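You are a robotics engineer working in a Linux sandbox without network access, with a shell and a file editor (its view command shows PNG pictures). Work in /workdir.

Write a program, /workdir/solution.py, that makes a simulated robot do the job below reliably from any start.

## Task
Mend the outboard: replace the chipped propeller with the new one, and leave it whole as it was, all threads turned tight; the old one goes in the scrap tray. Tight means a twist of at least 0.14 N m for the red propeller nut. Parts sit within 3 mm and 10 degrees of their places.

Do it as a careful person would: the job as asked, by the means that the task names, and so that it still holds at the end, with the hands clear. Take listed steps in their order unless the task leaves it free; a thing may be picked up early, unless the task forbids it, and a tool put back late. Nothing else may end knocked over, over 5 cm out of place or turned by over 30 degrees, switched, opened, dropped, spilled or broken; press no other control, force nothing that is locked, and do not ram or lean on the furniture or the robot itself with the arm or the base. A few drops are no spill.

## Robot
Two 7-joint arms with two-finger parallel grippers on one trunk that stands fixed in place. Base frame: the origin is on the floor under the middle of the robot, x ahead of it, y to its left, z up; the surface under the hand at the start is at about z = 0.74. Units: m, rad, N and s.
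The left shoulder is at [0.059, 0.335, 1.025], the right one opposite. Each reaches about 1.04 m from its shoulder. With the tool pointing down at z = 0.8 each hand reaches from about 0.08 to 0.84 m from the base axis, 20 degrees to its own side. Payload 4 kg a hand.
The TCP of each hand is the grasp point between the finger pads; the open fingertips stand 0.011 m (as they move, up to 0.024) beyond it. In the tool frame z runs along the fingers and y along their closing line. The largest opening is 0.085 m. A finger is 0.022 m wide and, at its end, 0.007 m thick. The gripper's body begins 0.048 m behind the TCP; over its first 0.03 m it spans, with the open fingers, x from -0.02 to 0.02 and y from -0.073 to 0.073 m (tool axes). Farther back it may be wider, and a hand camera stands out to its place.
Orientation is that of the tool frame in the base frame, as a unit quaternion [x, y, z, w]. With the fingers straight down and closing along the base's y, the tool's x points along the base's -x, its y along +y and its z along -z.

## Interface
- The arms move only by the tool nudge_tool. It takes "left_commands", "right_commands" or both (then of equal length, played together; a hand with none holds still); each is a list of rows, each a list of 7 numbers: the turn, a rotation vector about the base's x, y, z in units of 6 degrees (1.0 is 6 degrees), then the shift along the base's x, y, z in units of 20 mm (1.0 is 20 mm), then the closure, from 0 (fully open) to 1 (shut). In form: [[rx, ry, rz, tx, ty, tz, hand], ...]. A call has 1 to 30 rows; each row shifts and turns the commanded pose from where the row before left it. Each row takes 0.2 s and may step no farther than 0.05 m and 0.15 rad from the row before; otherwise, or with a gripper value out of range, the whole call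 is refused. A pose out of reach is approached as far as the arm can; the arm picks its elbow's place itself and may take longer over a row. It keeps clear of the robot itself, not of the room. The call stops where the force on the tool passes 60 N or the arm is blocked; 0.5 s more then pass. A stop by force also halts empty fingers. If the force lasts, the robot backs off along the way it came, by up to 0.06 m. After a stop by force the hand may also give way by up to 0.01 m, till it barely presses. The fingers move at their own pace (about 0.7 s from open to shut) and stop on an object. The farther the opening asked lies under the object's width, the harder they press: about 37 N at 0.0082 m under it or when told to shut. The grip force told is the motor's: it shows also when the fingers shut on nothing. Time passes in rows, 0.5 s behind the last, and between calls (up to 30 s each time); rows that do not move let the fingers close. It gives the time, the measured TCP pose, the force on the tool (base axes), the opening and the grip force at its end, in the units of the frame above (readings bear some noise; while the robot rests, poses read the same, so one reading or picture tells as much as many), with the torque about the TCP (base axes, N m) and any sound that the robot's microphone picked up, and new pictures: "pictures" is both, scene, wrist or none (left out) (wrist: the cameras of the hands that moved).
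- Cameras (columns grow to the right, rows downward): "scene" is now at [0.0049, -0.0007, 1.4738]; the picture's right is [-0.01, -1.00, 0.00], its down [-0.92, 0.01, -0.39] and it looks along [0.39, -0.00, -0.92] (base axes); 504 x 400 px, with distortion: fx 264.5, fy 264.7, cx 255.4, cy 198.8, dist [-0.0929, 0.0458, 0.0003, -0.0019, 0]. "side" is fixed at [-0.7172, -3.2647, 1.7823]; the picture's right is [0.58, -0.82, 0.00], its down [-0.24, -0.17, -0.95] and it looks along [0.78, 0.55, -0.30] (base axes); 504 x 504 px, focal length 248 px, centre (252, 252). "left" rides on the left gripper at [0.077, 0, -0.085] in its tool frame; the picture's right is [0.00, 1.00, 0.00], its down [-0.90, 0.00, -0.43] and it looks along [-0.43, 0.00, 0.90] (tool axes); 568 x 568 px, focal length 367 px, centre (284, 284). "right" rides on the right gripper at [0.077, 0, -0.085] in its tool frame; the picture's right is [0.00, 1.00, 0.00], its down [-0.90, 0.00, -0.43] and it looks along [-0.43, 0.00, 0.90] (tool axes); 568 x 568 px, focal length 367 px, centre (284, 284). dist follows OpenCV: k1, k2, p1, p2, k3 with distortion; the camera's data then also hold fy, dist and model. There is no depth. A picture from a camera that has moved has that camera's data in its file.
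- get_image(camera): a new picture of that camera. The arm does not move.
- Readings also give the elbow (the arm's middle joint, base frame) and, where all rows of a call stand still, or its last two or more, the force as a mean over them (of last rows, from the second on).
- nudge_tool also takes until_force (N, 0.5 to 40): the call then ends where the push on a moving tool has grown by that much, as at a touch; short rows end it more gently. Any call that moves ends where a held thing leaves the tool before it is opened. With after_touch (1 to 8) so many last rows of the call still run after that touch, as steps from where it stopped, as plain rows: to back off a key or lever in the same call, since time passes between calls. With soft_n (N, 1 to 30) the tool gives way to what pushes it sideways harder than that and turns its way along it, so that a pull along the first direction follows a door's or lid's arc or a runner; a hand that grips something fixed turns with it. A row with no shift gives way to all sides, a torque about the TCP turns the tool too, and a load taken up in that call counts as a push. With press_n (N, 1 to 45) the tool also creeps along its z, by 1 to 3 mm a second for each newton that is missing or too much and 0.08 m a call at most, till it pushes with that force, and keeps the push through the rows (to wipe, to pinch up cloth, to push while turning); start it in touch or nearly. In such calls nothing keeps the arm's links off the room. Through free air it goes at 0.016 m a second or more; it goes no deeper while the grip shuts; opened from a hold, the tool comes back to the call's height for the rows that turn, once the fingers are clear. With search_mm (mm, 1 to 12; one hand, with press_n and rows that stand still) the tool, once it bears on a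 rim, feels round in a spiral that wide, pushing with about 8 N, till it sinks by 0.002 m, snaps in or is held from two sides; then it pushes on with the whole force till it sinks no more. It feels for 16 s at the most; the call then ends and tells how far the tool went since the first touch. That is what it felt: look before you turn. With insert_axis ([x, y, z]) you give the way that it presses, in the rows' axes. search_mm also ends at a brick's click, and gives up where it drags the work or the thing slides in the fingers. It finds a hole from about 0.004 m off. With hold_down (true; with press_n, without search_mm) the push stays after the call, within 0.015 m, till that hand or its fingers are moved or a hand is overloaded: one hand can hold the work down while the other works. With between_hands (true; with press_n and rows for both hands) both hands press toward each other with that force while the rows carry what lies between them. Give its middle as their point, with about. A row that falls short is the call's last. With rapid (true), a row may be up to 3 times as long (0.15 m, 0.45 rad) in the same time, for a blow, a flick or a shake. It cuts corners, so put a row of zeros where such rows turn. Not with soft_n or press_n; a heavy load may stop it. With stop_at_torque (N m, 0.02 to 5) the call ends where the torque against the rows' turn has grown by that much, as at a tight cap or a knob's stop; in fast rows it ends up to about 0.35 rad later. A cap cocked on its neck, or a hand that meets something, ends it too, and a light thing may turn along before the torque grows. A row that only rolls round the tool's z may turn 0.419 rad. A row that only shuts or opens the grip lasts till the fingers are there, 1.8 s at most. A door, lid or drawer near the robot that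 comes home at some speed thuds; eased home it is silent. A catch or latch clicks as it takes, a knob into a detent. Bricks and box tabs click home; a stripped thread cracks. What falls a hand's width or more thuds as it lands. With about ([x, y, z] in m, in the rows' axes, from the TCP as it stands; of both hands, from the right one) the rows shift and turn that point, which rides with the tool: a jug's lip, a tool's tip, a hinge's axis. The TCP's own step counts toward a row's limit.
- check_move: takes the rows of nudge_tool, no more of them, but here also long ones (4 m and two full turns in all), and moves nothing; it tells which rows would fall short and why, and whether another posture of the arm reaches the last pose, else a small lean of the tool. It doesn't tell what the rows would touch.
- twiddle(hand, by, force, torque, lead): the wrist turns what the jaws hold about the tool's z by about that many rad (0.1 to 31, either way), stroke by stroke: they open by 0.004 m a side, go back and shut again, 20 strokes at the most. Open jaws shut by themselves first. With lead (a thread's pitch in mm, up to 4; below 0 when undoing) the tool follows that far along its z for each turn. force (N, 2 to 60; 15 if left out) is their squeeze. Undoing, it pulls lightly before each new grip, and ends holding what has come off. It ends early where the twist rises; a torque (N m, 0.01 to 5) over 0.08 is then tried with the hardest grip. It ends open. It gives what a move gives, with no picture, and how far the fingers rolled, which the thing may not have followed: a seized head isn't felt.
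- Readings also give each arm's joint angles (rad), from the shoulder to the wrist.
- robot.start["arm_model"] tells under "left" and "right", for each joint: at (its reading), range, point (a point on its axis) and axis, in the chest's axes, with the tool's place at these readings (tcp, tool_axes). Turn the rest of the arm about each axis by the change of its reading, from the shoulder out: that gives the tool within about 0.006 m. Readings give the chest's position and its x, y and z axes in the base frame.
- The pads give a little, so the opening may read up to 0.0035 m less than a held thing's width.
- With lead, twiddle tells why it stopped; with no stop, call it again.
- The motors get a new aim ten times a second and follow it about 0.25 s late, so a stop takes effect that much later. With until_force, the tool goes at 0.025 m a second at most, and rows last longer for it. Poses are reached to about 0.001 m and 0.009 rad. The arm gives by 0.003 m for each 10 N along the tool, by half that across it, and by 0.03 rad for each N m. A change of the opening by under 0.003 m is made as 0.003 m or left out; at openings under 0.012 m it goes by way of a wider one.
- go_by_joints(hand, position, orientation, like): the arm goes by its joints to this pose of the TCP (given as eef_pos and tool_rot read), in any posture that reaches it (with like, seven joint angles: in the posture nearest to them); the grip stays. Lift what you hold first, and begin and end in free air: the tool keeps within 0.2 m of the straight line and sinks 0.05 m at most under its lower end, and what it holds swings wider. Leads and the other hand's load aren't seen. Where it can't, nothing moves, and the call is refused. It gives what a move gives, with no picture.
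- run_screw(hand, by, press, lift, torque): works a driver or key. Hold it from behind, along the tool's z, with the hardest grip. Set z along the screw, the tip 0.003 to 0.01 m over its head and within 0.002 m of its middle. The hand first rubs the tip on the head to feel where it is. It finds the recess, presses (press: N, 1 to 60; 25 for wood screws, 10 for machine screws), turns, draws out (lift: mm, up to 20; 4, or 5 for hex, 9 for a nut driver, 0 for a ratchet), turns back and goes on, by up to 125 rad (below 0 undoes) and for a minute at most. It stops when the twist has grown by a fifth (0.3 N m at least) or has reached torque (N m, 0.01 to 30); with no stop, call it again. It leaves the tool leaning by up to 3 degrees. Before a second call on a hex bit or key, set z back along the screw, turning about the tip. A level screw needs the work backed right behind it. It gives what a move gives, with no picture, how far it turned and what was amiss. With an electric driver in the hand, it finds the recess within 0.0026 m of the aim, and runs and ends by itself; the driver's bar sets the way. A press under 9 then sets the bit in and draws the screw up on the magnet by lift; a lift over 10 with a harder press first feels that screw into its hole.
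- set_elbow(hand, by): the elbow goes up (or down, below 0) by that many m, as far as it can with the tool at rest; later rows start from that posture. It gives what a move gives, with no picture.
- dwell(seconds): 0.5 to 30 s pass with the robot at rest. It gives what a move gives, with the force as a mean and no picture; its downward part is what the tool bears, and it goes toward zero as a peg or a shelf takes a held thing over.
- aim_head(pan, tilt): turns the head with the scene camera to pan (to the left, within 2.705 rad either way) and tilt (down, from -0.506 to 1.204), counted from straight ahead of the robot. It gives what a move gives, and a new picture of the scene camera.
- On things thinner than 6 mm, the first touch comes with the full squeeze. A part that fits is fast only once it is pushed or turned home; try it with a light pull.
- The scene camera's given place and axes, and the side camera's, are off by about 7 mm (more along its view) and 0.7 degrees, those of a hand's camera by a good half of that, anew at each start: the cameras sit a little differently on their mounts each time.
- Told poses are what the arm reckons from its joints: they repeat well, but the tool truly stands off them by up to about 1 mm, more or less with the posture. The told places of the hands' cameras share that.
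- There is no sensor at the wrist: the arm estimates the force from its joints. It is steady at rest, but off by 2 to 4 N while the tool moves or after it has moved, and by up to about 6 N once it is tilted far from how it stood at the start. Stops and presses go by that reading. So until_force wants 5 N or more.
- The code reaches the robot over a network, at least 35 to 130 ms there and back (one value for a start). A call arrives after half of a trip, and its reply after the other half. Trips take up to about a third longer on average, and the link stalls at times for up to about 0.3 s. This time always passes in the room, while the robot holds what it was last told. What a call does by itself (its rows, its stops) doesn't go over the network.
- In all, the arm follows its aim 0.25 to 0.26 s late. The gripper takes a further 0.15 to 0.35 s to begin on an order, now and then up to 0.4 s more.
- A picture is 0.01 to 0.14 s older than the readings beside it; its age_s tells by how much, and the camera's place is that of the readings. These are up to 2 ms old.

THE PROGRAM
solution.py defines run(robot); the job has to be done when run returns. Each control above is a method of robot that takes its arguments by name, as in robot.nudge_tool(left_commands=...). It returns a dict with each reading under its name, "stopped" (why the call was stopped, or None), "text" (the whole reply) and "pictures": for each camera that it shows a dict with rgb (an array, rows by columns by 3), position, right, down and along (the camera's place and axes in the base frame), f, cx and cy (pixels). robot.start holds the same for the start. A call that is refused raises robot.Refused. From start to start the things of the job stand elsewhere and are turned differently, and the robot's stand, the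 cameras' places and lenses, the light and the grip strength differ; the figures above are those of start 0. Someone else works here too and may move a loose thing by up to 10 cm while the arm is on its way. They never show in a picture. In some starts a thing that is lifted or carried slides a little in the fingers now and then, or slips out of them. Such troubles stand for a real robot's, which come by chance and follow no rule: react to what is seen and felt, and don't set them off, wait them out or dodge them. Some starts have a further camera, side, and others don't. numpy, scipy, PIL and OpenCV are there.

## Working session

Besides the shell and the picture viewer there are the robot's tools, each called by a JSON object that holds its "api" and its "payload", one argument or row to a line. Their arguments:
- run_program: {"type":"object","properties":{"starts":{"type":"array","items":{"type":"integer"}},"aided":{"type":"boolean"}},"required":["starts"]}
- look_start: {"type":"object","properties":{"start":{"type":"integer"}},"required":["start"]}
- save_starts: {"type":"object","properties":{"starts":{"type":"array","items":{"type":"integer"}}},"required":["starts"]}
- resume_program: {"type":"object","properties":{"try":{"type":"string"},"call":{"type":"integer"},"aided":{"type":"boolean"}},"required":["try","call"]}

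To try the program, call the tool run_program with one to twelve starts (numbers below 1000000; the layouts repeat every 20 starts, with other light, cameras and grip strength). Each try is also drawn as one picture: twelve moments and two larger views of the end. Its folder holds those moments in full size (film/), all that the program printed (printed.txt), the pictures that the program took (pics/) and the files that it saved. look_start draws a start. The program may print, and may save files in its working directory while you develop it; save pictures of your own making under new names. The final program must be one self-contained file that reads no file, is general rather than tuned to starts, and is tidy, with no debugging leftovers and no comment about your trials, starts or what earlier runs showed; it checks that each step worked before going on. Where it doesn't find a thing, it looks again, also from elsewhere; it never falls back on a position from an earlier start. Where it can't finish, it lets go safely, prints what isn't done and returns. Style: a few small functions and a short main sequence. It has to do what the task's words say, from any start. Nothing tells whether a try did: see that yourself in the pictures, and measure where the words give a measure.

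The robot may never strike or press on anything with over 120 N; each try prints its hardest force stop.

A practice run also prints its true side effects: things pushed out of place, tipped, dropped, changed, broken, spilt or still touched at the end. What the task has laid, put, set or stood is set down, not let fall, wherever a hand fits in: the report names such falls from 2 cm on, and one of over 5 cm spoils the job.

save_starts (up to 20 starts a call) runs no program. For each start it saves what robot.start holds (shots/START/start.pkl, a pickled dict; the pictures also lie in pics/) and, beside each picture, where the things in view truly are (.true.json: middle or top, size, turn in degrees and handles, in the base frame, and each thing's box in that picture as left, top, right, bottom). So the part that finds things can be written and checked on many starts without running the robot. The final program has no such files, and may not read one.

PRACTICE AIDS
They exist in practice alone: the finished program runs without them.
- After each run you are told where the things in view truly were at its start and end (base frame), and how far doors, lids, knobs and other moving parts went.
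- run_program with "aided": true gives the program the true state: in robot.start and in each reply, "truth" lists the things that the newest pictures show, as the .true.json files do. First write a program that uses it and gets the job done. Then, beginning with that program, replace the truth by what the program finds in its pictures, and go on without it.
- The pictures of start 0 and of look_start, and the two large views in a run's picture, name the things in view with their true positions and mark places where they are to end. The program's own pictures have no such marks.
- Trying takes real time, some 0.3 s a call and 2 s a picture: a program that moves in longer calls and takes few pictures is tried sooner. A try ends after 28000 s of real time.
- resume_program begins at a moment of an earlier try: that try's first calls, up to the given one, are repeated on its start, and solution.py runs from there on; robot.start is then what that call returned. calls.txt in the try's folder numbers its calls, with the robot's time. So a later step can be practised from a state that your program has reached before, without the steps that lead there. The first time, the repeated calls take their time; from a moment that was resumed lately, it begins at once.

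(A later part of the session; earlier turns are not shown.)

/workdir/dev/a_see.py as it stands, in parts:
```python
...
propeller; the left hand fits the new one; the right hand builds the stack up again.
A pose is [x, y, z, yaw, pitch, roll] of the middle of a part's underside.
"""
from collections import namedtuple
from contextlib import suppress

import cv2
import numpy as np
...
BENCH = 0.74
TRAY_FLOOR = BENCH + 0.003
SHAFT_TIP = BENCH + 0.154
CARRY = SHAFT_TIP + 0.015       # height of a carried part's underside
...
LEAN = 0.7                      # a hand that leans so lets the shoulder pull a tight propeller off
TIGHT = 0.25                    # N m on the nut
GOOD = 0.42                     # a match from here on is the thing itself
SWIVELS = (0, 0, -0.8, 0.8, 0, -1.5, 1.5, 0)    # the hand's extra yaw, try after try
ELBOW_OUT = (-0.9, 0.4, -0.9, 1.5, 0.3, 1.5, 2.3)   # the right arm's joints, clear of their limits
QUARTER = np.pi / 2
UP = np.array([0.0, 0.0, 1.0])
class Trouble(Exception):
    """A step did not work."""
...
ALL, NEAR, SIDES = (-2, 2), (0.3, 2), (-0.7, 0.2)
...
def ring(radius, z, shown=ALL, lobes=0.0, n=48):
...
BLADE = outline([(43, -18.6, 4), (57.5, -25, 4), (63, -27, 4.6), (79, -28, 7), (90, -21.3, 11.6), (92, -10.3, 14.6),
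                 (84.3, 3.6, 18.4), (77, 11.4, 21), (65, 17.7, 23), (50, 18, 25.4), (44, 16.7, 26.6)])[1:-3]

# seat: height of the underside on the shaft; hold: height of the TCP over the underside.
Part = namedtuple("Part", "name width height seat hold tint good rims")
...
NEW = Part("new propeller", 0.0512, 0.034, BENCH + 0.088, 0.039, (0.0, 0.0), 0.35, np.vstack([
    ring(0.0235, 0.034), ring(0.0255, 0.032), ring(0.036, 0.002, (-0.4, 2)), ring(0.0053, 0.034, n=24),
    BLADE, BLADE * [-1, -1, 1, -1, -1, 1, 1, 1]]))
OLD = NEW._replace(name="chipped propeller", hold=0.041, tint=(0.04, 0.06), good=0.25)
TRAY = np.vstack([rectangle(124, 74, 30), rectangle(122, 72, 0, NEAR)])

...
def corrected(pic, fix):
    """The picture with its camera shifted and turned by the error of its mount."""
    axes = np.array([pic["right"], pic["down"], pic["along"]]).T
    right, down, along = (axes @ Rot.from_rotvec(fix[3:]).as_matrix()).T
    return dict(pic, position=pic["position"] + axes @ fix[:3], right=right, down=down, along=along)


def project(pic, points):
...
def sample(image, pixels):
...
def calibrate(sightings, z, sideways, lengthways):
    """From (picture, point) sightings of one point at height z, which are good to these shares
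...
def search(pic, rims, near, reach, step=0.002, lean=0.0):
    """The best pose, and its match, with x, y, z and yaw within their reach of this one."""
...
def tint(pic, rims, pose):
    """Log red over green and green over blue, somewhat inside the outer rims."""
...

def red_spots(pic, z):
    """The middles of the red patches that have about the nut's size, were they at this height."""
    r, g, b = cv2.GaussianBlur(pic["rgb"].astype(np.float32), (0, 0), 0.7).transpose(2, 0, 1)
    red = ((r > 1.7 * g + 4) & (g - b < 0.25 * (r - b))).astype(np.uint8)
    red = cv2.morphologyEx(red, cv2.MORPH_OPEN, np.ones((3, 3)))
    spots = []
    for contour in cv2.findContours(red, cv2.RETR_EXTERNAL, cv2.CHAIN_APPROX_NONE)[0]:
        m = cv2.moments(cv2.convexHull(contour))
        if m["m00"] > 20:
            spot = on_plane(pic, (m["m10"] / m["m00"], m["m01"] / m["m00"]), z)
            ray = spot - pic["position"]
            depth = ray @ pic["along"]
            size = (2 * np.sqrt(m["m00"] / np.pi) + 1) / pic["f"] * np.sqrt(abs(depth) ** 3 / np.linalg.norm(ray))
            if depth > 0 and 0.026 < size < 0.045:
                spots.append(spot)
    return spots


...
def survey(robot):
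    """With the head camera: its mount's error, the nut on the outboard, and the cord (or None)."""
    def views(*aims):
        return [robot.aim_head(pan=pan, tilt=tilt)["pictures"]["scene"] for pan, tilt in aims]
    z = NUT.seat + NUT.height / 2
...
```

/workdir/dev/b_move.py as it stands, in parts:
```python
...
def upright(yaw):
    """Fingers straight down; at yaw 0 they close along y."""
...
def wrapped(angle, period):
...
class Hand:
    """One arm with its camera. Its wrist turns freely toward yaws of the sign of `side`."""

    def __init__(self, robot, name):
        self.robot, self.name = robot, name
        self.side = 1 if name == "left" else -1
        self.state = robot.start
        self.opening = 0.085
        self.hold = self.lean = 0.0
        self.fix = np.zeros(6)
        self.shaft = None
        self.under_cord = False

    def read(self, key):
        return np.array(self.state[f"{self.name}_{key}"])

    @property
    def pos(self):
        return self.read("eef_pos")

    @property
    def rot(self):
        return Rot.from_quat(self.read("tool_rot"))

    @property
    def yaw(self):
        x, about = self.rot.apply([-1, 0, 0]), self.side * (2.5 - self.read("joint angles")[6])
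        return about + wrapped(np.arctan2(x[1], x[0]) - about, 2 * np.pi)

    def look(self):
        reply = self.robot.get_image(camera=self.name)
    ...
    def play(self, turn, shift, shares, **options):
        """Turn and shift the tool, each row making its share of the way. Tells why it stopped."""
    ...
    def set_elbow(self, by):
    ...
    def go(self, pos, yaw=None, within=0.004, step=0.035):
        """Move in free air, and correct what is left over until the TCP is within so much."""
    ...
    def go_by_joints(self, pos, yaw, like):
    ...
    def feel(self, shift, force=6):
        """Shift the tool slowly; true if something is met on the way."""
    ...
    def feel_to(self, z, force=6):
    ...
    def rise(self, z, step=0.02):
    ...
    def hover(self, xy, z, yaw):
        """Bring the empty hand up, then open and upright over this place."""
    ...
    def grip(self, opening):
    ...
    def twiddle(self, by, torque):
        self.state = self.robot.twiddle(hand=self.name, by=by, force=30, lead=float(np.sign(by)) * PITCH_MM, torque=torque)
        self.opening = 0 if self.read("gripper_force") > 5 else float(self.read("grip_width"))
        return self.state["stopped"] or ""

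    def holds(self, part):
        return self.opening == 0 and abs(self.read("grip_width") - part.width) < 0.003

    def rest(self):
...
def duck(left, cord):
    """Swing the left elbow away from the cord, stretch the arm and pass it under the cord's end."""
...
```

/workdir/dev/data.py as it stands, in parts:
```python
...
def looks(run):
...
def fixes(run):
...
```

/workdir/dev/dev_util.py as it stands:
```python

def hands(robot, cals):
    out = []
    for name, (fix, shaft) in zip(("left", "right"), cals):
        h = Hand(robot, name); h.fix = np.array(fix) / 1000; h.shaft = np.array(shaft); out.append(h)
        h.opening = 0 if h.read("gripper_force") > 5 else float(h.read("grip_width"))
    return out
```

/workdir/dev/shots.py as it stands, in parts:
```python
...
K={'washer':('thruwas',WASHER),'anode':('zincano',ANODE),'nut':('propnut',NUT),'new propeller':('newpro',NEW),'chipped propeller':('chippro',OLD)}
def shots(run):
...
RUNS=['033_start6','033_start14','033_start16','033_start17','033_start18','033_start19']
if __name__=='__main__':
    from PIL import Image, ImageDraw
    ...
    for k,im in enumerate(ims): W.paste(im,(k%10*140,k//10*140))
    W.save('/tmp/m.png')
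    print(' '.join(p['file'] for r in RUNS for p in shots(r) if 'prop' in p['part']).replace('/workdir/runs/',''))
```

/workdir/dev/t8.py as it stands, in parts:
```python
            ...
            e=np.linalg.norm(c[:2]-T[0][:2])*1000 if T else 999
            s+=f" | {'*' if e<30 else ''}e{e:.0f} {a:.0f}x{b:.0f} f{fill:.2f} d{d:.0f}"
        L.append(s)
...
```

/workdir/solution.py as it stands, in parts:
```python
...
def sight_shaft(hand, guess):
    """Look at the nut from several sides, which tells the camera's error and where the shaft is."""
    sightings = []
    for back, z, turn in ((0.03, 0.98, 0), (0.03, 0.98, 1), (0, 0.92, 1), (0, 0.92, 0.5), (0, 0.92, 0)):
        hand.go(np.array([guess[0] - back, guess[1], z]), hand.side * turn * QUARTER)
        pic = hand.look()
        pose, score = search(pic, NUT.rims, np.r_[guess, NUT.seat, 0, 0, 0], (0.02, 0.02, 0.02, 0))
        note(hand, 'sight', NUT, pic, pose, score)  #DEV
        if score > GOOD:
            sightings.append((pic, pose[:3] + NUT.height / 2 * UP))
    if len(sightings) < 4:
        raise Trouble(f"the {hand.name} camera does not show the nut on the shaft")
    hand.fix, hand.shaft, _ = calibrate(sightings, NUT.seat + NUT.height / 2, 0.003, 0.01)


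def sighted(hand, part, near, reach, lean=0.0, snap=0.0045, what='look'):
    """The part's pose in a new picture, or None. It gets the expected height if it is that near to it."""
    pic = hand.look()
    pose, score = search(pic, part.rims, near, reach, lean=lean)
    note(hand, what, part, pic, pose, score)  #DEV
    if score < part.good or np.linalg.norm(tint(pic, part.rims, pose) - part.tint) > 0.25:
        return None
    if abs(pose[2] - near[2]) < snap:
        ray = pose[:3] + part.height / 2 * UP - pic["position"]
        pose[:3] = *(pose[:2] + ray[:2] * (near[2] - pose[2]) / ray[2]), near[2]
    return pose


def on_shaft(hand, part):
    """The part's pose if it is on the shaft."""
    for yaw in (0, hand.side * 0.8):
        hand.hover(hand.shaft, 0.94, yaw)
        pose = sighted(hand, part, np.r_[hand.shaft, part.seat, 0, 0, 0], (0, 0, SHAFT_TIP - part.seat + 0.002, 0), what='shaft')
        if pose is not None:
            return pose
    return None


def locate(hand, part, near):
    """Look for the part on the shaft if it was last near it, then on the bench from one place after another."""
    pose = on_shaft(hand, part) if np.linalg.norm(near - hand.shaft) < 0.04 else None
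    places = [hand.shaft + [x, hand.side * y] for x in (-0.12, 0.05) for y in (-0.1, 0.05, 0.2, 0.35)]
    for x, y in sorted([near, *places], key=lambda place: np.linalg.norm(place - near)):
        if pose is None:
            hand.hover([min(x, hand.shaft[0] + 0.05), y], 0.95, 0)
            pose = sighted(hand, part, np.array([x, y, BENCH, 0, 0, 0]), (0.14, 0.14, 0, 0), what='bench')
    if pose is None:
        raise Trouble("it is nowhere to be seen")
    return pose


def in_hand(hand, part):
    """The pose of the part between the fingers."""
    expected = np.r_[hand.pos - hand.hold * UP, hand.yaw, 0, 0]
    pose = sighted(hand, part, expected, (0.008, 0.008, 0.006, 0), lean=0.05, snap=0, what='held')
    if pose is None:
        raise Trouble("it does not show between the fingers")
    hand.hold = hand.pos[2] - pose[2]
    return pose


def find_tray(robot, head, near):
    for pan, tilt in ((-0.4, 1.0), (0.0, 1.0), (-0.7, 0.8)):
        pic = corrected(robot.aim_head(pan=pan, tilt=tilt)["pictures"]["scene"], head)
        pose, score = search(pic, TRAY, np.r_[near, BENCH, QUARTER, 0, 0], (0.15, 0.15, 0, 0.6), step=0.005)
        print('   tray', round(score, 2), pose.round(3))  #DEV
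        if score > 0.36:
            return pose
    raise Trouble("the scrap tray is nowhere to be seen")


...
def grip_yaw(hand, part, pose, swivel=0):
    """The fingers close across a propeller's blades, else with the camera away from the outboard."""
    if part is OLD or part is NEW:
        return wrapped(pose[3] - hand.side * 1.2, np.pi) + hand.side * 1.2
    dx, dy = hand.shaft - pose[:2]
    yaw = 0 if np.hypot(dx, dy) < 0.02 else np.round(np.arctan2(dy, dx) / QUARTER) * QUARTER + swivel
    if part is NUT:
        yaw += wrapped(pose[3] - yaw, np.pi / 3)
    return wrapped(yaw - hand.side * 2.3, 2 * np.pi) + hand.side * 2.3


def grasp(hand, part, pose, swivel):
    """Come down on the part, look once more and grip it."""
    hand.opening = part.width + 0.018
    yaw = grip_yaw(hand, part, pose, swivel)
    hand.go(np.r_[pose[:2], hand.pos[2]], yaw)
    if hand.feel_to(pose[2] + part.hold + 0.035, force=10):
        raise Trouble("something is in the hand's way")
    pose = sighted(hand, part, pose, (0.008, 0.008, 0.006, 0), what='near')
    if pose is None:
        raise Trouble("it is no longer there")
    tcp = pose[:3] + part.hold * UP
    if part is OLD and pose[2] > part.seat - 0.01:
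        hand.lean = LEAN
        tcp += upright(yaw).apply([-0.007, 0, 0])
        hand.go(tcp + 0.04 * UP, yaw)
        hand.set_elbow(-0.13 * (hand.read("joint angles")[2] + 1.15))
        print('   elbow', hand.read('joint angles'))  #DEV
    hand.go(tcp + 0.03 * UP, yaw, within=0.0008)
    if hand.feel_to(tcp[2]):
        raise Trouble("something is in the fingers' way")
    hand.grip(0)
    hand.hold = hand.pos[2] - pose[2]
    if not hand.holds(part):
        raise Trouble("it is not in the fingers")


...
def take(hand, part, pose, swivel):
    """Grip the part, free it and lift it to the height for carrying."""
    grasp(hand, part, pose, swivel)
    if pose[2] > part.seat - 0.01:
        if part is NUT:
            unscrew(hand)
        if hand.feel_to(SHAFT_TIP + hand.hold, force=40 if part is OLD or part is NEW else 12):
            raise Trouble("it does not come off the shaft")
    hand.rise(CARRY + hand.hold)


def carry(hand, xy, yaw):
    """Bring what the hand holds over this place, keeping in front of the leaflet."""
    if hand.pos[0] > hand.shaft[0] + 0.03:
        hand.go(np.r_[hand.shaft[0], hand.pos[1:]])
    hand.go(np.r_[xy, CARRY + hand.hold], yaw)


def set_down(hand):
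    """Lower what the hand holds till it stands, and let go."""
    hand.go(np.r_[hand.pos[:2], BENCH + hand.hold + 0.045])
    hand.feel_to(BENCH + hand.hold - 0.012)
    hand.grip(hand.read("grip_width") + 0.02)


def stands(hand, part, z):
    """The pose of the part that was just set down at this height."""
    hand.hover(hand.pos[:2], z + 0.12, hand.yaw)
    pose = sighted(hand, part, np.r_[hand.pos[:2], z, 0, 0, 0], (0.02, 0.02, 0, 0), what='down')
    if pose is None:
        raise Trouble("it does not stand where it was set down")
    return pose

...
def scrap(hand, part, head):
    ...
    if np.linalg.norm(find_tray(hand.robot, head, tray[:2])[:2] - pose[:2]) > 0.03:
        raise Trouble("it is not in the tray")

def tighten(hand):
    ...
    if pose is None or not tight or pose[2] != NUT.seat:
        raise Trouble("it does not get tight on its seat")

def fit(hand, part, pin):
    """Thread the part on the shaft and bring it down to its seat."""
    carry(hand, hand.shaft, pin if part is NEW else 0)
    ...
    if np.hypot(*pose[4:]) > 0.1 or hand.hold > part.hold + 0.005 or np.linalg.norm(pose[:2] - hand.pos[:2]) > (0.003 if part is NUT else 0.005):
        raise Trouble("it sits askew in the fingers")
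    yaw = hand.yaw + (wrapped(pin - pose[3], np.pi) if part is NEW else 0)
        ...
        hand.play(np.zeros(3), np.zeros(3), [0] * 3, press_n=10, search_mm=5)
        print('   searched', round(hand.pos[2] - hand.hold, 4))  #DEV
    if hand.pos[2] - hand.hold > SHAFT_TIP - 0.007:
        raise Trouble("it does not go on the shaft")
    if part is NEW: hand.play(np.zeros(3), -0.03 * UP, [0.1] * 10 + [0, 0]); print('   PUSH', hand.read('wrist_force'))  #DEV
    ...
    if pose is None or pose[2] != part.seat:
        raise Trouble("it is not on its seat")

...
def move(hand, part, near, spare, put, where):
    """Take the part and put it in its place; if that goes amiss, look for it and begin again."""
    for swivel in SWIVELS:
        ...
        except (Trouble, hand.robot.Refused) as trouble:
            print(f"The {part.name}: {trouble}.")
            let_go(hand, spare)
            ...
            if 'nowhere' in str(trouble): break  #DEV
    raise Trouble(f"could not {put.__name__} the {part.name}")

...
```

{"api": "resume_program", "payload": {
  "try": "034_start15",
  "call": 123,
  "aided": true
}}

```text
start 15: the program ran to its end; ended at 457 s after 19 calls; force stops 0; side effects: chipped propeller is still touched; picture: runs/040_start15/film.png
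truly, at the start (base frame, m): new propeller middle [0.389, 0.128, 0.757], turned -175.0 degrees; zinc anode middle [0.423, -0.055, 0.877], turned -90.0 degrees; red propeller nut middle [0.423, -0.055, 0.893], turned -90.0 degrees; chipped propeller middle [0.423, -0.055, 0.845], turned -90.0 degrees; scrap tray top [0.423, -0.317, 0.743], turned 90.0 degrees; electric outboard leaflet middle [0.69, -0.14, 0.873], turned -87.0 degrees; scrap tray middle [0.423, -0.317, 0.755], turned -90.0 degrees
truly, at the end (base frame, m): new propeller middle [0.389, 0.128, 0.757], turned -175.0 degrees; brass thrust washer middle [0.312, 0.016, 0.744], turned -90.0 degrees; zinc anode middle [0.313, -0.054, 0.747], turned -90.0 degrees; red propeller nut middle [0.313, -0.123, 0.749], turned -89.0 degrees; chipped propeller middle [0.423, -0.055, 0.922], turned -90.0 degrees; scrap tray top [0.423, -0.317, 0.743], turned 90.0 degrees; electric outboard leaflet middle [0.69, -0.14, 0.873], turned -87.0 degrees; scrap tray middle [0.423, -0.317, 0.755], turned -90.0 degrees; distributor cap middle [0.513, 0.57, 0.79], turned -90.0 degrees
X 0.8683 0.828 0 [ -0.2   5.9 -23.3] [2.8 0.6 2.5]
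X 0.87 0.83 0 [  0.4   6.1 -23. ] [  5.5   3.3 -19. ]
X 0.8857 0.845 0 [  0.2   6.3 -23.7] [  5.7   4.6 -19.7]
X 0.8951 0.855 0 [  0.4   6.3 -23.1] [  6.1   5.6 -20.9]
X 0.909 0.856 0 [  0.3   5.8 -36. ] [1.2 0.4 3.4]
X 0.9092 0.856 0 [  0.4   5.8 -36.2] [  5.2   4.2 -19.8]
X 0.9192 0.866 0 [  0.5   5.8 -36.2] [  6.4   3.9 -20.4]
X 0.9294 0.876 1 [  0.6   6.2 -36.4] [  5.9   3.3 -19.8]
X 0.9536 0.9 2 [ -0.1   5.8 -36.6] [1.1 1.6 0.1]
X 0.9585 0.905 2 [  0.2   5.9 -36.5] [2.6 1.1 0.5]
```

```bash
cd /workdir/dev; cp c_job.py c_job.v2; cp a_see.py a_see.v2; cp b_move.py b_move.v2; cat > t9.py <<'E'
from shots import *
np.set_printoptions(suppress=True,linewidth=200,precision=3)
from PIL import Image, ImageDraw
def patches(pic, part, shaft):
    x, y = np.meshgrid(shaft[0] + np.arange(-0.2, 0.13, 0.001), shaft[1] + np.arange(-0.5, 0.5, 0.001))
    grid = np.dstack([x, y, np.full_like(x, BENCH + 0.022)])
    pixels = project(pic, grid)
    light = np.log(sample(cv2.blur(pic["rgb"], (3, 3)).astype(np.float32), pixels) + 8)
    shade = light[..., 1] - np.log(np.quantile(pic["rgb"][..., 1], 0.75) + 8)
    alike = np.linalg.norm(-np.diff(light) - part.tint, axis=-1) < 0.12 + 0.11 * np.linalg.norm(part.tint)
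    lo, hi = {'nut': (-3, 1), 'washer': (-3, 1), 'new propeller': (-3, -0.9)}.get(part.name, (-0.7, 0.15))
    if part is NEW: alike[:] = True
    alike &= (shade > lo) & (shade < hi) & (pixels[..., 1] < 400) & (pixels.min(-1) > 1) & (pixels.max(-1) < 566) & (np.hypot(x - shaft[0], y - shaft[1]) > 0.06)
    alike = cv2.morphologyEx(cv2.morphologyEx(alike.astype(np.uint8), cv2.MORPH_CLOSE, np.ones((3, 3))), cv2.MORPH_OPEN, np.ones((5, 5)))
    out=[]
    for contour in cv2.findContours(alike, cv2.RETR_EXTERNAL, cv2.CHAIN_APPROX_NONE)[0]:
        (u, v), (a, b), angle = cv2.minAreaRect(contour)
        solid = cv2.drawContours(np.zeros_like(alike), [contour], 0, 1, -1)
        depth = cv2.distanceTransform(solid, cv2.DIST_L2, 5)
        k = np.unravel_index(depth.argmax(), depth.shape)
        out.append((grid[int(v),int(u)], grid[k], max(a,b), min(a,b), cv2.contourArea(contour)/(a*b+1), depth.max()*2))
    return out, alike
if __name__=='__main__':
  ims=[]; L=[]
  for r in RUNS:
    for p in shots(r):
        part=K[p['part']][1]
        B,al=patches(p,part,p['shaft']); T=p['t']; prop='prop' in part.name
        s=f"{p['part'][:3]} {r[9:]}#{p['n']} t{T and T[2]}"
        if T: s+=f" v{project(p,T[0])[1]:.0f}"
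        for c,h,a,b,fill,d in B:
            if prop and not (a>90 and d>25): continue
            if not prop and not (0.7<a/1000/part.width<1.4): continue
            c=h if prop else c
            e=np.linalg.norm(c[:2]-T[0][:2])*1000 if T else 999
            s+=f" | {'*' if e<30 else ''}e{e:.0f} {a:.0f}x{b:.0f} f{fill:.2f}"+(f" d{d:.0f}" if prop else '')
        L.append(s)
        if prop: ims.append(Image.fromarray(al*255).resize((66,200)))
  print('\n'.join(sorted(L)))
  W=Image.new('L',(70*20,200*((len(ims)+19)//20)),128)
  for k,im in enumerate(ims): W.paste(im,(k%20*70,k//20*200))
  W.save('/tmp/m.png')
E
python3 t9.py
```

```text
ano 14#177 t90 v262 | *e2 30x13 f0.82
ano 14#179 t90 v166 | e320 38x16 f0.68 | *e1 31x13 f0.82
ano 14#181 t90 v216 | e248 31x12 f0.47 | e184 38x15 f0.83 | *e2 30x13 f0.84
ano 14#184 t90 v292 | *e9 31x15 f0.79
ano 17#185 t90 v151 | e199 50x23 f0.64 | *e3 27x14 f0.87
ano 17#187 t90 v199 | e252 28x21 f0.40 | e188 47x23 f0.72 | *e2 28x13 f0.86
ano 17#189 t90 v212 | e254 27x11 f0.53 | e248 38x16 f0.66 | e186 36x11 f0.85 | *e2 29x13 f0.86
ano 17#192 t90 v286 | *e7 31x15 f0.80
ano 19#179 t90 v254 | *e4 29x15 f0.78
ano 19#181 t90 v325 | *e5 31x13 f0.84
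ano 19#183 t90 v219 | e250 33x11 f0.52 | *e2 29x15 f0.81
ano 19#186 t90 v293 | *e9 32x15 f0.76
chi 14#240 t153 v273 | *e12 179x66 f0.54 d59
chi 14#242 t153 v394 | e48 102x51 f0.62 d36
chi 14#244 t153 v222 | *e8 191x74 f0.56 d70
chi 14#246 t153 v220 | *e9 181x68 f0.56 d64
chi 14#249 t153 v289 | *e13 173x68 f0.52 d59
chi 17#249 t94 v146
chi 17#251 t94 v311 | e51 105x50 f0.68 d44
chi 17#253 t94 v64 | *e8 125x50 f0.61 d45
chi 17#255 t94 v221 | *e13 166x41 f0.60 d41
chi 17#258 t94 v285 | *e11 125x65 f0.64 d59
chi 18#259 t18 v238 | *e11 191x73 f0.56 d63
chi 18#261 t18 v375 | e50 99x95 f0.38 d38
chi 18#263 t18 v178 | *e11 134x70 f0.65 d62
chi 18#265 t18 v220 | *e11 187x74 f0.56 d64
chi 18#268 t18 v291 | *e10 175x71 f0.60 d62
chi 19#243 t171 v301 | *e12 159x80 f0.58 d74
chi 19#245 t171 v415
chi 19#247 t171 v253 | *e9 153x78 f0.57 d73
chi 19#249 t171 v221 | *e7 157x78 f0.58 d76
chi 19#252 t171 v298 | *e10 151x83 f0.58 d79
new 14#272 t180 v134
new 14#274 t180 v284 | *e19 125x59 f0.64 d46 | e130 91x39 f0.62 d37 | e375 93x43 f0.68 d39
new 14#276 t180 v49
new 14#278 t180 v214 | e215 92x39 f0.63 d37 | e219 93x39 f0.63 d38
new 14#284 t180 v289
new 17#279 tNone | e999 115x26 f0.63 d27
new 17#281 tNone
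new 17#283 tNone
new 18#291 t0 v276 | e46 119x74 f0.53 d40 | e405 115x54 f0.49 d30
new 18#293 t0 v389
new 18#295 t0 v216 | e65 172x70 f0.45 d34
new 18#297 t0 v213 | *e3 171x67 f0.53 d67
new 18#302 t0 v291 | e66 161x58 f0.38 d30
new 19#274 tNone
new 19#276 tNone
new 19#278 tNone
new 6#243 t0 v233 | *e17 173x67 f0.61 d53
new 6#245 t0 v355 | *e7 126x81 f0.51 d50
new 6#247 t0 v169 | *e4 173x67 f0.62 d66
new 6#249 t0 v215 | *e6 173x67 f0.61 d66
new 6#255 t0 v290 | *e25 104x64 f0.60 d39
nut 17#140 t86 v237 | *e1 32x20 f0.89
nut 17#142 t86 v252 | *e2 33x17 f0.93
nut 17#144 t86 v212 | *e1 31x17 f0.95
nut 17#147 t86 v286 | *e2 29x25 f0.80
nut 19#141 t86 v183 | *e1 30x17 f0.76
nut 19#143 t86 v313 | *e4 37x16 f0.78
nut 19#145 t86 v218 | *e1 31x18 f0.77
nut 19#148 t86 v294 | *e1 30x21 f0.57
nut 6#146 t86 v136 | *e1 30x18 f0.81
nut 6#148 t86 v228 | *e3 32x20 f0.82
nut 6#150 t86 v222 | *e3 32x18 f0.86
nut 6#153 t86 v300 | *e3 29x27 f0.75
was 14#214 t90 v294 | *e4 30x13 f0.81 | e362 33x20 f0.76
was 14#216 t90 v298 | *e5 33x15 f0.78 | e162 25x5 f0.83
was 14#218 t90 v216 | *e2 27x8 f0.87
was 14#221 t90 v289 | *e4 26x17 f0.73
was 17#223 t90 v321 | *e5 31x8 f0.87
was 17#225 t90 v192 | *e2 26x16 f0.80 | e288 23x6 f0.88
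was 17#227 t90 v211 | *e2 27x8 f0.80
was 17#230 t90 v285 | *e3 26x19 f0.71
was 19#217 t90 v89 | *e2 26x12 f0.91
was 19#219 t90 v259 | *e4 28x12 f0.85 | e306 23x14 f0.82
was 19#221 t90 v218 | *e1 28x8 f0.83
was 19#224 t90 v293 | *e2 27x19 f0.74
```

```bash
cd /workdir/dev; cat > t10.py <<'E'
from t9 import *
import collections
for r in RUNS+['033_start5']:
    F,S=fixes(r)
    for p in looks(r):
        if p['hand']!='right' or abs(p['position'][2]-1.035)>0.01: continue
        p=corrected(p,F['right']); sh=S['right']
        for nm in ('washer','anode','nut','chipped propeller'):
            part=K[nm][1]; T=p['T'].get(K[nm][0])
            B,_=patches(p,part,sh)
            for c,h,a,b,fill,d in B:
                ok = (150<a<205 and fill>0.45) if part is OLD else (0.7<a/1000/part.width<1.1 and fill>0.72 and b>0.7*part.height*1000)
                if ok and (T is None or np.linalg.norm(c[:2]-T[0][:2])>0.03): print(r[4:],p['n'],nm[:5],((c[:2]-sh)*1000).round(),f"{a:.0f}x{b:.0f} f{fill:.2f}")
E
python3 t10.py
```

```text
start6 50 chipp [  96. -137.] 199x27 f0.65
start6 53 chipp [105.  65.] 151x48 f0.52
start6 186 washe [  15. -136.] 31x11 f0.77
start14 145 anode [70. 97.] 30x12 f0.77
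start14 145 anode [71. 55.] 27x10 f0.84
start14 179 chipp [ 53. -24.] 157x64 f0.56
start14 181 anode [ 41. -59.] 38x15 f0.83
start14 187 anode [-15. 120.] 33x18 f0.78
start14 242 washe [  59. -159.] 30x9 f0.89
start16 53 chipp [ 109. -161.] 172x39 f0.63
start16 71 washe [  52. -136.] 32x11 f0.83
start16 71 chipp [ 104. -206.] 178x29 f0.62
start16 126 chipp [ 49. -16.] 165x46 f0.56
start16 150 washe [-114.   64.] 28x26 f0.78
start16 150 anode [-112.   -1.] 34x34 f0.80
start16 161 washe [-114.   63.] 27x26 f0.81
start16 161 anode [-109.   -3.] 35x34 f0.78
start16 172 washe [-114.   63.] 27x27 f0.80
start16 172 anode [ 69. 102.] 33x13 f0.78
start16 172 anode [70. 60.] 32x11 f0.82
start16 172 anode [-108.   -5.] 34x34 f0.80
start16 172 chipp [ 50. -38.] 156x49 f0.57
start16 255 washe [ -34. -360.] 22x9 f0.75
start17 112 chipp [ 48. -24.] 156x46 f0.54
start17 150 chipp [ 48. -44.] 168x46 f0.55
start17 157 chipp [ 48. -44.] 160x46 f0.57
start17 185 washe [  -4. -274.] 21x17 f0.78
start17 189 anode [ 41. -60.] 36x11 f0.85
start17 225 washe [  48. -227.] 23x6 f0.88
start17 225 anode [46. 58.] 33x16 f0.75
start17 253 washe [  30. -246.] 28x19 f0.76
start17 253 washe [ -38. -360.] 24x10 f0.84
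start17 255 washe [ -44. -159.] 23x10 f0.77
start19 113 chipp [ 47. -24.] 152x39 f0.54
start19 151 chipp [ 46. -38.] 166x37 f0.52
start19 219 washe [ -76. -308.] 23x14 f0.82
start19 227 anode [123.  78.] 39x11 f0.73
start19 243 anode [71. 17.] 28x17 f0.75
start5 53 anode [117.  82.] 32x14 f0.73
start5 85 chipp [ 45. -52.] 175x68 f0.56
start5 124 chipp [ 46. -25.] 153x36 f0.50
start5 169 anode [-111.  -22.] 29x12 f0.73
start5 169 nut [ -95. -185.] 31x30 f0.78
start5 171 washe [  51. -270.] 22x8 f0.91
start5 171 anode [-114.   -9.] 36x34 f0.80
start5 171 nut [ -95. -184.] 31x30 f0.77
start5 173 nut [ -96. -191.] 34x32 f0.74
start5 177 anode [-114.   -3.] 35x35 f0.79
start5 216 anode [ 42. -55.] 33x17 f0.75
start5 216 anode [-132.  -94.] 35x34 f0.79
start5 216 nut [ -95. -181.] 31x30 f0.77
start5 218 anode [-132.  -97.] 35x34 f0.80
start5 218 nut [ -95. -184.] 31x30 f0.77
start5 220 anode [-131.  -90.] 34x34 f0.81
start5 226 nut [ -96. -191.] 34x31 f0.74
start5 228 washe [-114.   72.] 26x25 f0.83
start5 228 anode [-131.  -84.] 35x34 f0.80
```

```bash
cd /workdir/dev; python3 - <<'E'
a=open('a_see.py').read()
new='''def patches(pic, part, shaft):
    """Poses of the patches of the part's colour and length on the free bench; the yaw is that of their length."""
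    x, y = np.meshgrid(np.arange(-0.2, 0.13, 0.001), np.arange(-0.5, 0.5, 0.001))
    pixels = project(pic, np.dstack([shaft[0] + x, shaft[1] + y, np.full_like(x, BENCH + 0.022)]))
    light = np.log(sample(cv2.blur(pic["rgb"], (3, 3)).astype(np.float32), pixels) + 8)
    alike = np.linalg.norm(-np.diff(light) - part.tint, axis=-1) < 0.12 + 0.11 * np.linalg.norm(part.tint)
    if np.linalg.norm(part.tint) < 0.2:
        alike &= np.abs(light[..., 1] - np.log(np.quantile(pic["rgb"][..., 1], 0.75) + 8) + 0.27) < 0.42
    alike = cv2.morphologyEx(alike.astype(np.uint8), cv2.MORPH_CLOSE, np.ones((3, 3)))
    length, fill = (0.184, 0.45) if part is OLD else (part.width, 0.72)
    poses = []
    for contour in cv2.findContours(cv2.morphologyEx(alike, cv2.MORPH_OPEN, np.ones((5, 5))), cv2.RETR_EXTERNAL, cv2.CHAIN_APPROX_NONE)[0]:
        (u, v), (a, b), angle = cv2.minAreaRect(contour)
        dx, dy = x[int(v), int(u)], y[int(v), int(u)]
        sized = 720 * length < max(a, b) < 1100 * length and min(a, b) > 700 * part.height and cv2.contourArea(contour) > fill * a * b
        if sized and dx < 0.085 and (abs(dx) > 0.065 or abs(dy) > 0.09):
            poses.append(np.r_[shaft + [dx, dy], BENCH, np.radians(angle + 90 * (b > a)), 0, 0])
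    return poses


'''
a=a.replace('def red_spots(pic, z):',new+'def red_spots(pic, z):')
open('a_see.py','w').write(a)
E
cat > t11.py <<'E'
from shots import *
np.set_printoptions(suppress=True,linewidth=200,precision=3)
L=[]
for r in RUNS:
    for p in shots(r):
        part=K[p['part']][1]
        if part is NEW: continue
        T=p['t']; s=f"{p['part'][:3]} {r[9:]}#{p['n']}"
        for q in patches(p,part,p['shaft']):
            e=Rot.from_euler('z',-q[3]).apply(q[:3]-T[0])[:2]*1000
            s+=f" | {e.round()} {np.degrees(q[3])%180:.0f}"
        L.append(s)
print('; '.join(sorted(L)))
E
python3 t11.py
```

```text
ano 14#177 | [-2.  1.] 172; ano 14#179 | [-0.  1.] 169; ano 14#181 | [-2. -0.] 169; ano 14#184 | [0. 9.] 168; ano 17#185 | [-2. -3.] 0; ano 17#187 | [-2. -1.] 174; ano 17#189 | [-2. -1.] 174; ano 17#192 | [-0.  7.] 171; ano 19#179 | [-2. -3.] 162; ano 19#181 | [-4.  1.] 159; ano 19#183 | [-2.  1.] 162; ano 19#186 | [-1.  9.] 160; chi 14#240 | [ 1. -8.] 19; chi 14#242 | [-16. -14.] 24; chi 14#244 | [ 5. -4.] 40; chi 14#246 | [ 1. -7.] 20; chi 14#249 | [ 3. -9.] 18; chi 17#249; chi 17#251 | [275. 282.] 31; chi 17#253; chi 17#255 | [ 8. -3.] 163; chi 17#258; chi 18#259 | [ 8. -5.] 48; chi 18#261; chi 18#263 | [35. -6.] 63; chi 18#265 | [ 6. -5.] 69; chi 18#268 | [ 5. -6.] 69; chi 19#243 | [-9. -9.] 25; chi 19#245; chi 19#247 | [-9.  2.] 21; chi 19#249 | [-10.  -3.] 22; chi 19#252 | [-15.  -8.] 23; nut 17#140 | [ 1. -1.] 0; nut 17#142 | [ 2. -1.] 0; nut 17#144 | [ 1. -1.] 0; nut 17#147 | [-0. -2.] 0; nut 19#141 | [-0.  1.] 153; nut 19#143; nut 19#145 | [1. 0.] 153; nut 19#148; nut 6#146 | [ 1. -1.] 172; nut 6#148 | [ 2. -2.] 175; nut 6#150 | [ 2. -2.] 173; nut 6#153 | [ 1. -3.] 0; was 14#214 | [3. 2.] 0; was 14#216; was 14#218 | [ 2. -1.] 0; was 14#221 |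 [-0. -4.] 0; was 17#223 | [ 5. -1.] 0; was 17#225 | [-0.  2.] 0 | [-218. -188.] 90; was 17#227 | [ 2. -1.] 0; was 17#230; was 19#217 | [-2. -1.] 0; was 19#219 | [3. 2.] 0 | [-300.  -61.] 90; was 19#221 | [1. 0.] 0; was 19#224 | [ 0. -2.] 0
```

```bash
cd /workdir/dev; python3 - <<'E'
a=open('a_see.py').read()
a=a.replace("from contextlib import suppress\n","from contextlib import suppress\nfrom types import SimpleNamespace\n")
old=a[a.index('# seat: height of'):a.index('TRAY = np.vstack')]
new='''# seat: height of the underside on the shaft; hold: height of the TCP over the underside;
# side: where, from the shaft, it is put aside or first looked for.
Part = namedtuple("Part", "name width height seat hold side tint good rims")
NUT = Part("nut", 0.0316, 0.019, BENCH + 0.144, 0.027, (-0.11, -0.07), (0.95, 0.1), GOOD, np.vstack([
    ring(0.0126, 0.018, ALL, 0.001), ring(0.016, 0.013, SIDES, 0.0015), ring(0.0158, 0.0015, NEAR, 0.0015)]))
ANODE = Part("anode", 0.0372, 0.014, BENCH + 0.130, 0.025, (-0.11, 0.0), (0.0, 0.0), 0.38, np.vstack([
    ring(0.0173, 0.014), ring(0.0186, 0.0124), ring(0.0186, 0.0014, NEAR), ring(0.0065, 0.014, n=24)]))
WASHER = Part("washer", 0.0292, 0.008, BENCH + 0.122, 0.025, (-0.11, 0.07), (0.28, 0.72), 0.38, np.vstack([
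    ring(0.0146, 0.0072, (-2, 0.3)), ring(0.0146, 0.0008, (0, 2)), ring(0.0056, 0.0078, (0, 2))]))
NEW = Part("new propeller", 0.0512, 0.034, BENCH + 0.088, 0.039, (0.02, 0.24), (0.0, 0.0), 0.35, np.vstack([
    ring(0.0235, 0.034), ring(0.0255, 0.032), ring(0.036, 0.002, (-0.4, 2)), ring(0.0053, 0.034, n=24),
    BLADE, BLADE * [-1, -1, 1, -1, -1, 1, 1, 1]]))
OLD = NEW._replace(name="chipped propeller", hold=0.041, side=(0.0, -0.26), tint=(0.04, 0.06), good=0.25)
'''
a=a.replace(old,new)
open('a_see.py','w').write(a)

b=open('b_move.py').read()
b=b.replace('''    def __init__(self, robot, name):
        self.robot, self.name = robot, name
''','''    def __init__(self, robot, name, known):
        self.robot, self.name, self.known = robot, name, known
''')
b=b.replace('''    def holds(self, part):
        return self.opening == 0 and abs(self.read("grip_width") - part.width) < 0.003
''','''    @property
    def gripping(self):
        return self.opening == 0 and self.read("grip_width") > 0.012 and self.read("gripper_force") > 5

    def holds(self, part):
        return self.gripping and abs(self.read("grip_width") - part.width) < 0.003
''')
open('b_move.py','w').write(b)
E
cat > c_job.py <<'E'


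# ---------------------------------------------------------------- looking

def note(hand, what, part, pic, pose, score):  #DEV
    T = [t for t in hand.reply.get('truth', []) if 'centre' in t and t['name'].endswith(part.name)]  #DEV
    up = Rot.from_euler("ZYX", pose[3:]).apply(UP)  #DEV
    err = T and (((pose[:3] + up * part.height / 2 - T[0]['centre']) * 1000).round(1).tolist(), 'yaw', T[0]['yaw'], 'tilt', T[0]['tilt'])  #DEV
    what = what or _sys._getframe(2).f_code.co_name  #DEV
    print('  ', what, part.name, round(score, 2), 'tcp', (hand.rot.inv().apply(pose[:3] - hand.pos) * 1000).round(1), 'z', round(pose[2], 4), 'yaw', np.degrees(pose[3]).round(), 'tilt', np.degrees(np.hypot(*pose[4:])).round(1), 'tint', tint(pic, part.rims, pose).round(2), 'err', err)  #DEV
  #DEV
  #DEV
def sight_shaft(hand, guess):
    """Look at the nut from several sides, which tells the camera's error and where the shaft is."""
    sightings = []
    for back, z, turn in ((0.03, 0.98, 0), (0.03, 0.98, 1), (0, 0.92, 1), (0, 0.92, 0.5), (0, 0.92, 0)):
        hand.go(np.array([guess[0] - back, guess[1], z]), hand.side * turn * QUARTER)
        pic = hand.look()
        pose, score = search(pic, NUT.rims, np.r_[guess, NUT.seat, 0, 0, 0], (0.02, 0.02, 0.02, 0))
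        note(hand, 'sight', NUT, pic, pose, score)  #DEV
        if score > GOOD:
            sightings.append((pic, pose[:3] + NUT.height / 2 * UP))
    if len(sightings) < 4:
        raise Trouble(f"the {hand.name} camera does not show the nut on the shaft")
    hand.fix, hand.shaft, _ = calibrate(sightings, NUT.seat + NUT.height / 2, 0.003, 0.01)


def sighted(hand, part, near, reach, lean=0.0, snap=0.0045):
    """The part's pose in a new picture, or None. It gets the expected height if it is that near to it."""
    pic = hand.look()
    pose, score = search(pic, part.rims, near, reach, lean=lean)
    note(hand, '', part, pic, pose, score)  #DEV
    if score < part.good or np.linalg.norm(tint(pic, part.rims, pose) - part.tint) > 0.25:
        return None
    if abs(pose[2] - near[2]) < snap:
        ray = pose[:3] + part.height / 2 * UP - pic["position"]
        pose[:3] = *(pose[:2] + ray[:2] * (near[2] - pose[2]) / ray[2]), near[2]
    return pose


def on_shaft(hand, part):
    """The part's pose if it is on the shaft."""
    for yaw in (0, hand.side * 0.8):
        hand.hover(hand.shaft, 0.94 if part.height < 0.03 else 0.96, yaw)
        pose = sighted(hand, part, np.r_[hand.shaft, part.seat, 0, 0, 0], (0, 0, SHAFT_TIP - part.seat + 0.002, 0))
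        if pose is not None:
            return pose
    return None


def look_over(hand, xy):
    hand.hover([min(xy[0], hand.shaft[0] + 0.05), xy[1]], 0.95, 0)


def scan(hand, near):
    """Bring the camera over one place of the bench after another, the nearest first."""
    places = [hand.shaft + [x, hand.side * y] for x in (-0.12, 0.05) for y in (-0.1, 0.05, 0.2, 0.35)]
    for place in sorted([near, *places], key=lambda place: np.linalg.norm(place - near)):
        look_over(hand, place)
        yield place


def locate(hand, part, near):
    """The pose of the upright part, or None: on the shaft if it was last near that, else on the bench."""
    pose = on_shaft(hand, part) if np.linalg.norm(near - hand.shaft) < 0.04 else None
    if pose is None:
        for place in scan(hand, near):
            pose = sighted(hand, part._replace(good=GOOD), np.r_[place, BENCH, 0, 0, 0], (0.14, 0.14, 0, 0))
            if pose is not None:
                break
    return pose


def patch_at(hand, part, xy):
    look_over(hand, xy)
    return next((pose for pose in patches(hand.look(), part, hand.shaft) if np.linalg.norm(pose[:2] - xy) < 0.4 * part.width), None)


def locate_fallen(hand, part, near):
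    """The pose of a patch that looks like the part from two places."""
    for _ in scan(hand, near):
        for guess in patches(hand.look(), part, hand.shaft):
            pose = patch_at(hand, part, guess[:2])
            print('   patch', guess.round(3), pose)  #DEV
            if pose is not None:
                return pose
    raise Trouble("it is nowhere to be seen")


def in_hand(hand, part):
    """The pose of the part between the fingers."""
    expected = np.r_[hand.pos - (hand.hold + 0.004) * UP, hand.yaw, 0, 0]
    pose = sighted(hand, part, expected, (0.008, 0.008, 0.01, 0), lean=0.05, snap=0)
    if pose is None:
        raise Trouble("it does not show between the fingers")
    hand.hold = hand.pos[2] - pose[2]
    return pose


def find_tray(hand, near):
    for pan, tilt in ((-0.4, 1.0), (0.0, 1.0), (-0.7, 0.8)):
        pic = corrected(hand.robot.aim_head(pan=pan, tilt=tilt)["pictures"]["scene"], hand.known.head)
        pose, score = search(pic, TRAY, np.r_[near, BENCH, QUARTER, 0, 0], (0.15, 0.15, 0, 0.6), step=0.005)
        print('   tray', round(score, 2), pose.round(3))  #DEV
        if score > 0.36:
            return pose
    raise Trouble("the scrap tray is nowhere to be seen")


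# ---------------------------------------------------------------- taking

def grip_yaw(hand, part, pose, swivel):
    """The fingers close across a propeller's blades, else with the camera away from the outboard."""
    if part is OLD or part is NEW:
        return wrapped(pose[3] - hand.side * 1.2, np.pi) + hand.side * 1.2
    dx, dy = hand.shaft - pose[:2]
    yaw = 0 if np.hypot(dx, dy) < 0.02 else np.round(np.arctan2(dy, dx) / QUARTER) * QUARTER + swivel
    if part is NUT:
        yaw += wrapped(pose[3] - yaw, np.pi / 3)
    return wrapped(yaw - hand.side * 2.3, 2 * np.pi) + hand.side * 2.3


def grasp(hand, part, pose, swivel):
    """Come down on the part, look once more and grip it."""
    hand.opening = part.width + 0.018
    yaw = grip_yaw(hand, part, pose, swivel)
    hand.rise(pose[2] + part.hold + 0.035)
    hand.go(np.r_[pose[:2], hand.pos[2]], yaw)
    if hand.feel_to(pose[2] + part.hold + 0.035, force=10):
        raise Trouble("something is in the hand's way")
    pose = sighted(hand, part, pose, (0.008, 0.008, 0.006, 0))
    if pose is None:
        raise Trouble("it is no longer there")
    tcp = pose[:3] + part.hold * UP
    if part is OLD and pose[2] > part.seat - 0.01:
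        hand.known.pin = hand.known.pin or pose[3] % np.pi
        hand.lean = LEAN
        tcp += upright(yaw).apply([-0.007, 0, 0])
        hand.go(tcp + 0.04 * UP, yaw)
        hand.set_elbow(-0.13 * (hand.read("joint angles")[2] + 1.15))
    hand.go(tcp + 0.03 * UP, yaw, within=0.0008)
    if hand.feel_to(tcp[2]):
        raise Trouble("something is in the fingers' way")
    hand.grip(0)
    hand.hold = hand.pos[2] - pose[2]
    if not hand.holds(part):
        raise Trouble("it is not in the fingers")


def turn_nut(hand, by, torque):
    """Turn the nut for a spell, and tell why that ended. Open fingers then go back to its height."""
    stopped = hand.twiddle(by, torque)
    if hand.opening:
        hand.go(np.r_[hand.shaft, NUT.seat + NUT.hold + 0.004], within=0.001)
    return stopped


def unscrew(hand):
    for _ in range(8):
        turn_nut(hand, -25, 0.6)
        if hand.opening == 0:
            break
    if not hand.holds(NUT):
        raise Trouble("it has not come off its thread")


def pull(hand, part, z):
    """Draw the part up the shaft till its underside is at this height."""
    if hand.feel_to(z + hand.hold, force=40 if part is OLD or part is NEW else 12):
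        raise Trouble("it does not come off the shaft")


def take(hand, part, pose, swivel):
    """Grip the part, free it and lift it to the height for carrying."""
    grasp(hand, part, pose, swivel)
    if pose[2] > part.seat - 0.01:
        if part is NUT:
            unscrew(hand)
        if part is OLD and pose[2] < SHAFT_TIP - 0.02:
            pull(hand, part, SHAFT_TIP - 0.008)
            in_hand(hand, part)
            if hand.hold > part.hold + 0.004:
                raise Trouble("it has slid in the fingers")
        pull(hand, part, SHAFT_TIP)
    hand.rise(CARRY + hand.hold)


def take_fallen(hand, part, pose):
    """Lift the chipped propeller as it lies; push a small part that stands on its edge over."""
    yaw = grip_yaw(hand, OLD, pose, 0)
    hand.opening = 0.085 if part is OLD else 0.05
    hand.go(np.r_[pose[:2], hand.pos[2]], yaw)
    hand.feel_to(BENCH + (0.032 if part is OLD else part.width + 0.013))
    if part is not OLD:
        across = upright(yaw).apply([0, 0.045, 0])
        hand.feel(across * np.sign(across[:2] @ (hand.shaft + part.side - pose[:2])))
        raise Trouble("it stood on its edge")
    hand.grip(0)
    hand.hold = hand.pos[2] - BENCH
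    if not hand.gripping:
        raise Trouble("it is not in the fingers")
    hand.rise(CARRY + hand.hold)


# ---------------------------------------------------------------- putting

def carry(hand, xy, yaw):
    """Bring what the hand holds over this place, keeping in front of the leaflet."""
    if hand.pos[0] > hand.shaft[0] + 0.03:
        hand.go(np.r_[hand.shaft[0], hand.pos[1:]])
    hand.go(np.r_[xy, CARRY + hand.hold], yaw)


def set_down(hand):
    """Lower what the hand holds till it stands, and let go."""
    if np.linalg.norm(hand.pos[:2] - hand.shaft) > 0.1:
        hand.go(np.r_[hand.pos[:2], min(hand.pos[2], BENCH + hand.hold + 0.045)])
    hand.feel_to(BENCH + hand.hold - 0.012)
    hand.grip(hand.read("grip_width") + 0.02)


def stands(hand, part, z):
    """The pose of the part that was just set down at this height, or None."""
    hand.hover(hand.pos[:2], z + 0.12, hand.yaw)
    return sighted(hand, part, np.r_[hand.pos[:2], z, 0, 0, 0], (0.02, 0.02, 0, 0))


def park(hand, part):
    carry(hand, hand.shaft + part.side, 0)
    set_down(hand)
    if stands(hand, part, BENCH) is None:
        raise Trouble("it does not stand where it was set down")


def scrap(hand, part):
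    tray = find_tray(hand, hand.shaft + part.side)
    for _ in range(2):
        carry(hand, tray[:2], tray[3] - np.pi)
        tray = find_tray(hand, tray[:2])
        if np.linalg.norm(tray[:2] - hand.pos[:2]) < 0.02:
            break
    set_down(hand)
    pose = stands(hand, part._replace(good=0.35), TRAY_FLOOR)
    pose = patch_at(hand, part, tray[:2]) if pose is None else pose
    hand.rest()
    if pose is None or np.linalg.norm(find_tray(hand, tray[:2])[:2] - pose[:2]) > 0.03:
        raise Trouble("it is not in the tray")


def tighten(hand):
    for by in (5, *[25] * 7):
        tight = "torque" in turn_nut(hand, by, TIGHT)
        pose = sighted(hand, NUT, np.r_[hand.shaft, NUT.seat, 0, 0, 0], (0, 0, 0.012, 0), snap=0.002)
        if pose is None or tight:
            break
    if pose is None or not tight or pose[2] != NUT.seat:
        raise Trouble("it does not get tight on its seat")


def fit(hand, part):
    """Thread the part on the shaft and bring it down to its seat."""
    carry(hand, hand.shaft, hand.known.pin if part is NEW else 0)
    pose = in_hand(hand, part)
    if np.hypot(*pose[4:]) > 0.1 or np.linalg.norm(pose[:2] - hand.pos[:2]) > (0.003 if part is NUT else 0.005):
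        raise Trouble("it sits askew in the fingers")
    yaw = hand.yaw + (wrapped(hand.known.pin - pose[3], np.pi) if part is NEW else 0)
    hand.go(hand.pos + np.r_[hand.shaft, SHAFT_TIP + 0.004] - pose[:3], yaw, within=0.0007)
    hand.feel_to(part.seat + hand.hold - 0.005, force=8)
    print('   underside', round(hand.pos[2] - hand.hold, 4))  #DEV
    if part is NUT:
        return tighten(hand)
    if hand.pos[2] - hand.hold > SHAFT_TIP - 0.007:
        hand.play(np.zeros(3), np.zeros(3), [0] * 3, press_n=10, search_mm=5)
        print('   searched', round(hand.pos[2] - hand.hold, 4))  #DEV
    if hand.pos[2] - hand.hold > SHAFT_TIP - 0.007:
        raise Trouble("it does not go on the shaft")
    if hand.pos[2] - hand.hold > part.seat + 0.002:
        hand.feel_to(part.seat + hand.hold - 0.02, force=36 if part is NEW else 12)
        print('   pushed', round(hand.pos[2] - hand.hold, 4))  #DEV
    hand.grip(part.width + 0.02)
    pose = on_shaft(hand, part)
    if pose is None or pose[2] != part.seat:
        raise Trouble("it is not on its seat")
    if part is NEW:
        hand.rest()


def let_go(hand, spare, yaw):
    """Open the fingers. What they hold is first set down: at the spare place, if it is aloft."""
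    with suppress(Trouble):
        if hand.gripping and hand.pos[2] - hand.hold > SHAFT_TIP - 0.007:
            hand.rise(CARRY + hand.hold)
            carry(hand, spare, yaw)
        if hand.gripping:
            set_down(hand)
    hand.grip(min(0.085, hand.read("grip_width") + 0.02))


# ---------------------------------------------------------------- the job

def move(hand, put, part):
    """Take the part and put it in its place; if that goes amiss, look for it and begin again."""
    spare = hand.shaft + part.side, -QUARTER if part is OLD else 0
    near = spare[0] if put is fit else hand.shaft
    for swivel in SWIVELS:
        try:
            pose = locate(hand, part, near)
            if pose is None:
                take_fallen(hand, part, locate_fallen(hand, part, near))
            else:
                if part is NEW and pose[2] == BENCH:
                    spare = pose[:2], grip_yaw(hand, part, pose, 0)
                take(hand, part, pose, swivel)
            return put(hand, part)
        except (Trouble, hand.robot.Refused) as trouble:
            print(f"The {part.name}: {trouble}.")
            let_go(hand, *spare)
            near = hand.pos[:2]
            if 'nowhere' in str(trouble): break  #DEV
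    raise Trouble(f"the {part.name} did not get to its place")


def get_ready(robot, left, right):
    """Find the outboard, bring both arms into their working postures and calibrate their cameras."""
    right.known.head, nut, cord = survey(robot)
    right.go_by_joints([0.42, nut[1] - 0.35, 1.08], -0.5, ELBOW_OUT)
    duck(left, cord)
    sight_shaft(left, nut)
    left.rest()
    sight_shaft(right, nut)


def run(robot):
    known = SimpleNamespace(head=None, pin=None)
    left, right = Hand(robot, "left", known), Hand(robot, "right", known)
    steps = [(right, park, NUT), (right, park, ANODE), (right, park, WASHER), (right, scrap, OLD),
             (left, fit, NEW), (right, fit, WASHER), (right, fit, ANODE), (right, fit, NUT)]
    try:
        get_ready(robot, left, right)
        while steps:
            move(*steps[0])
            steps.pop(0)
        print("The new propeller is on, the nut is tight, and the chipped one is in the scrap tray.")
    except (Trouble, robot.Refused) as trouble:
        print(f"Stopped: {trouble}. Not done:", ", ".join(f"{put.__name__} the {part.name}" for _, put, part in steps))
    for hand in (right, left):
        with suppress(Trouble, robot.Refused):
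            if hand.shaft is not None:
                hand.rest()
E
sed -i 's/Hand(robot, name); h.fix/Hand(robot, name, known); h.fix/; s/    out = \[\]/    out = []; known = SimpleNamespace(head=np.zeros(6), pin=None)/' dev_util.py
cat a_see.py b_move.py c_job.py z_log.py > ../solution.py; python3 -m pyflakes ../solution.py 2>&1 | head; wc -l ../solution.py
```

```text
python3.13: No module named pyflakes
827 ../solution.py
```

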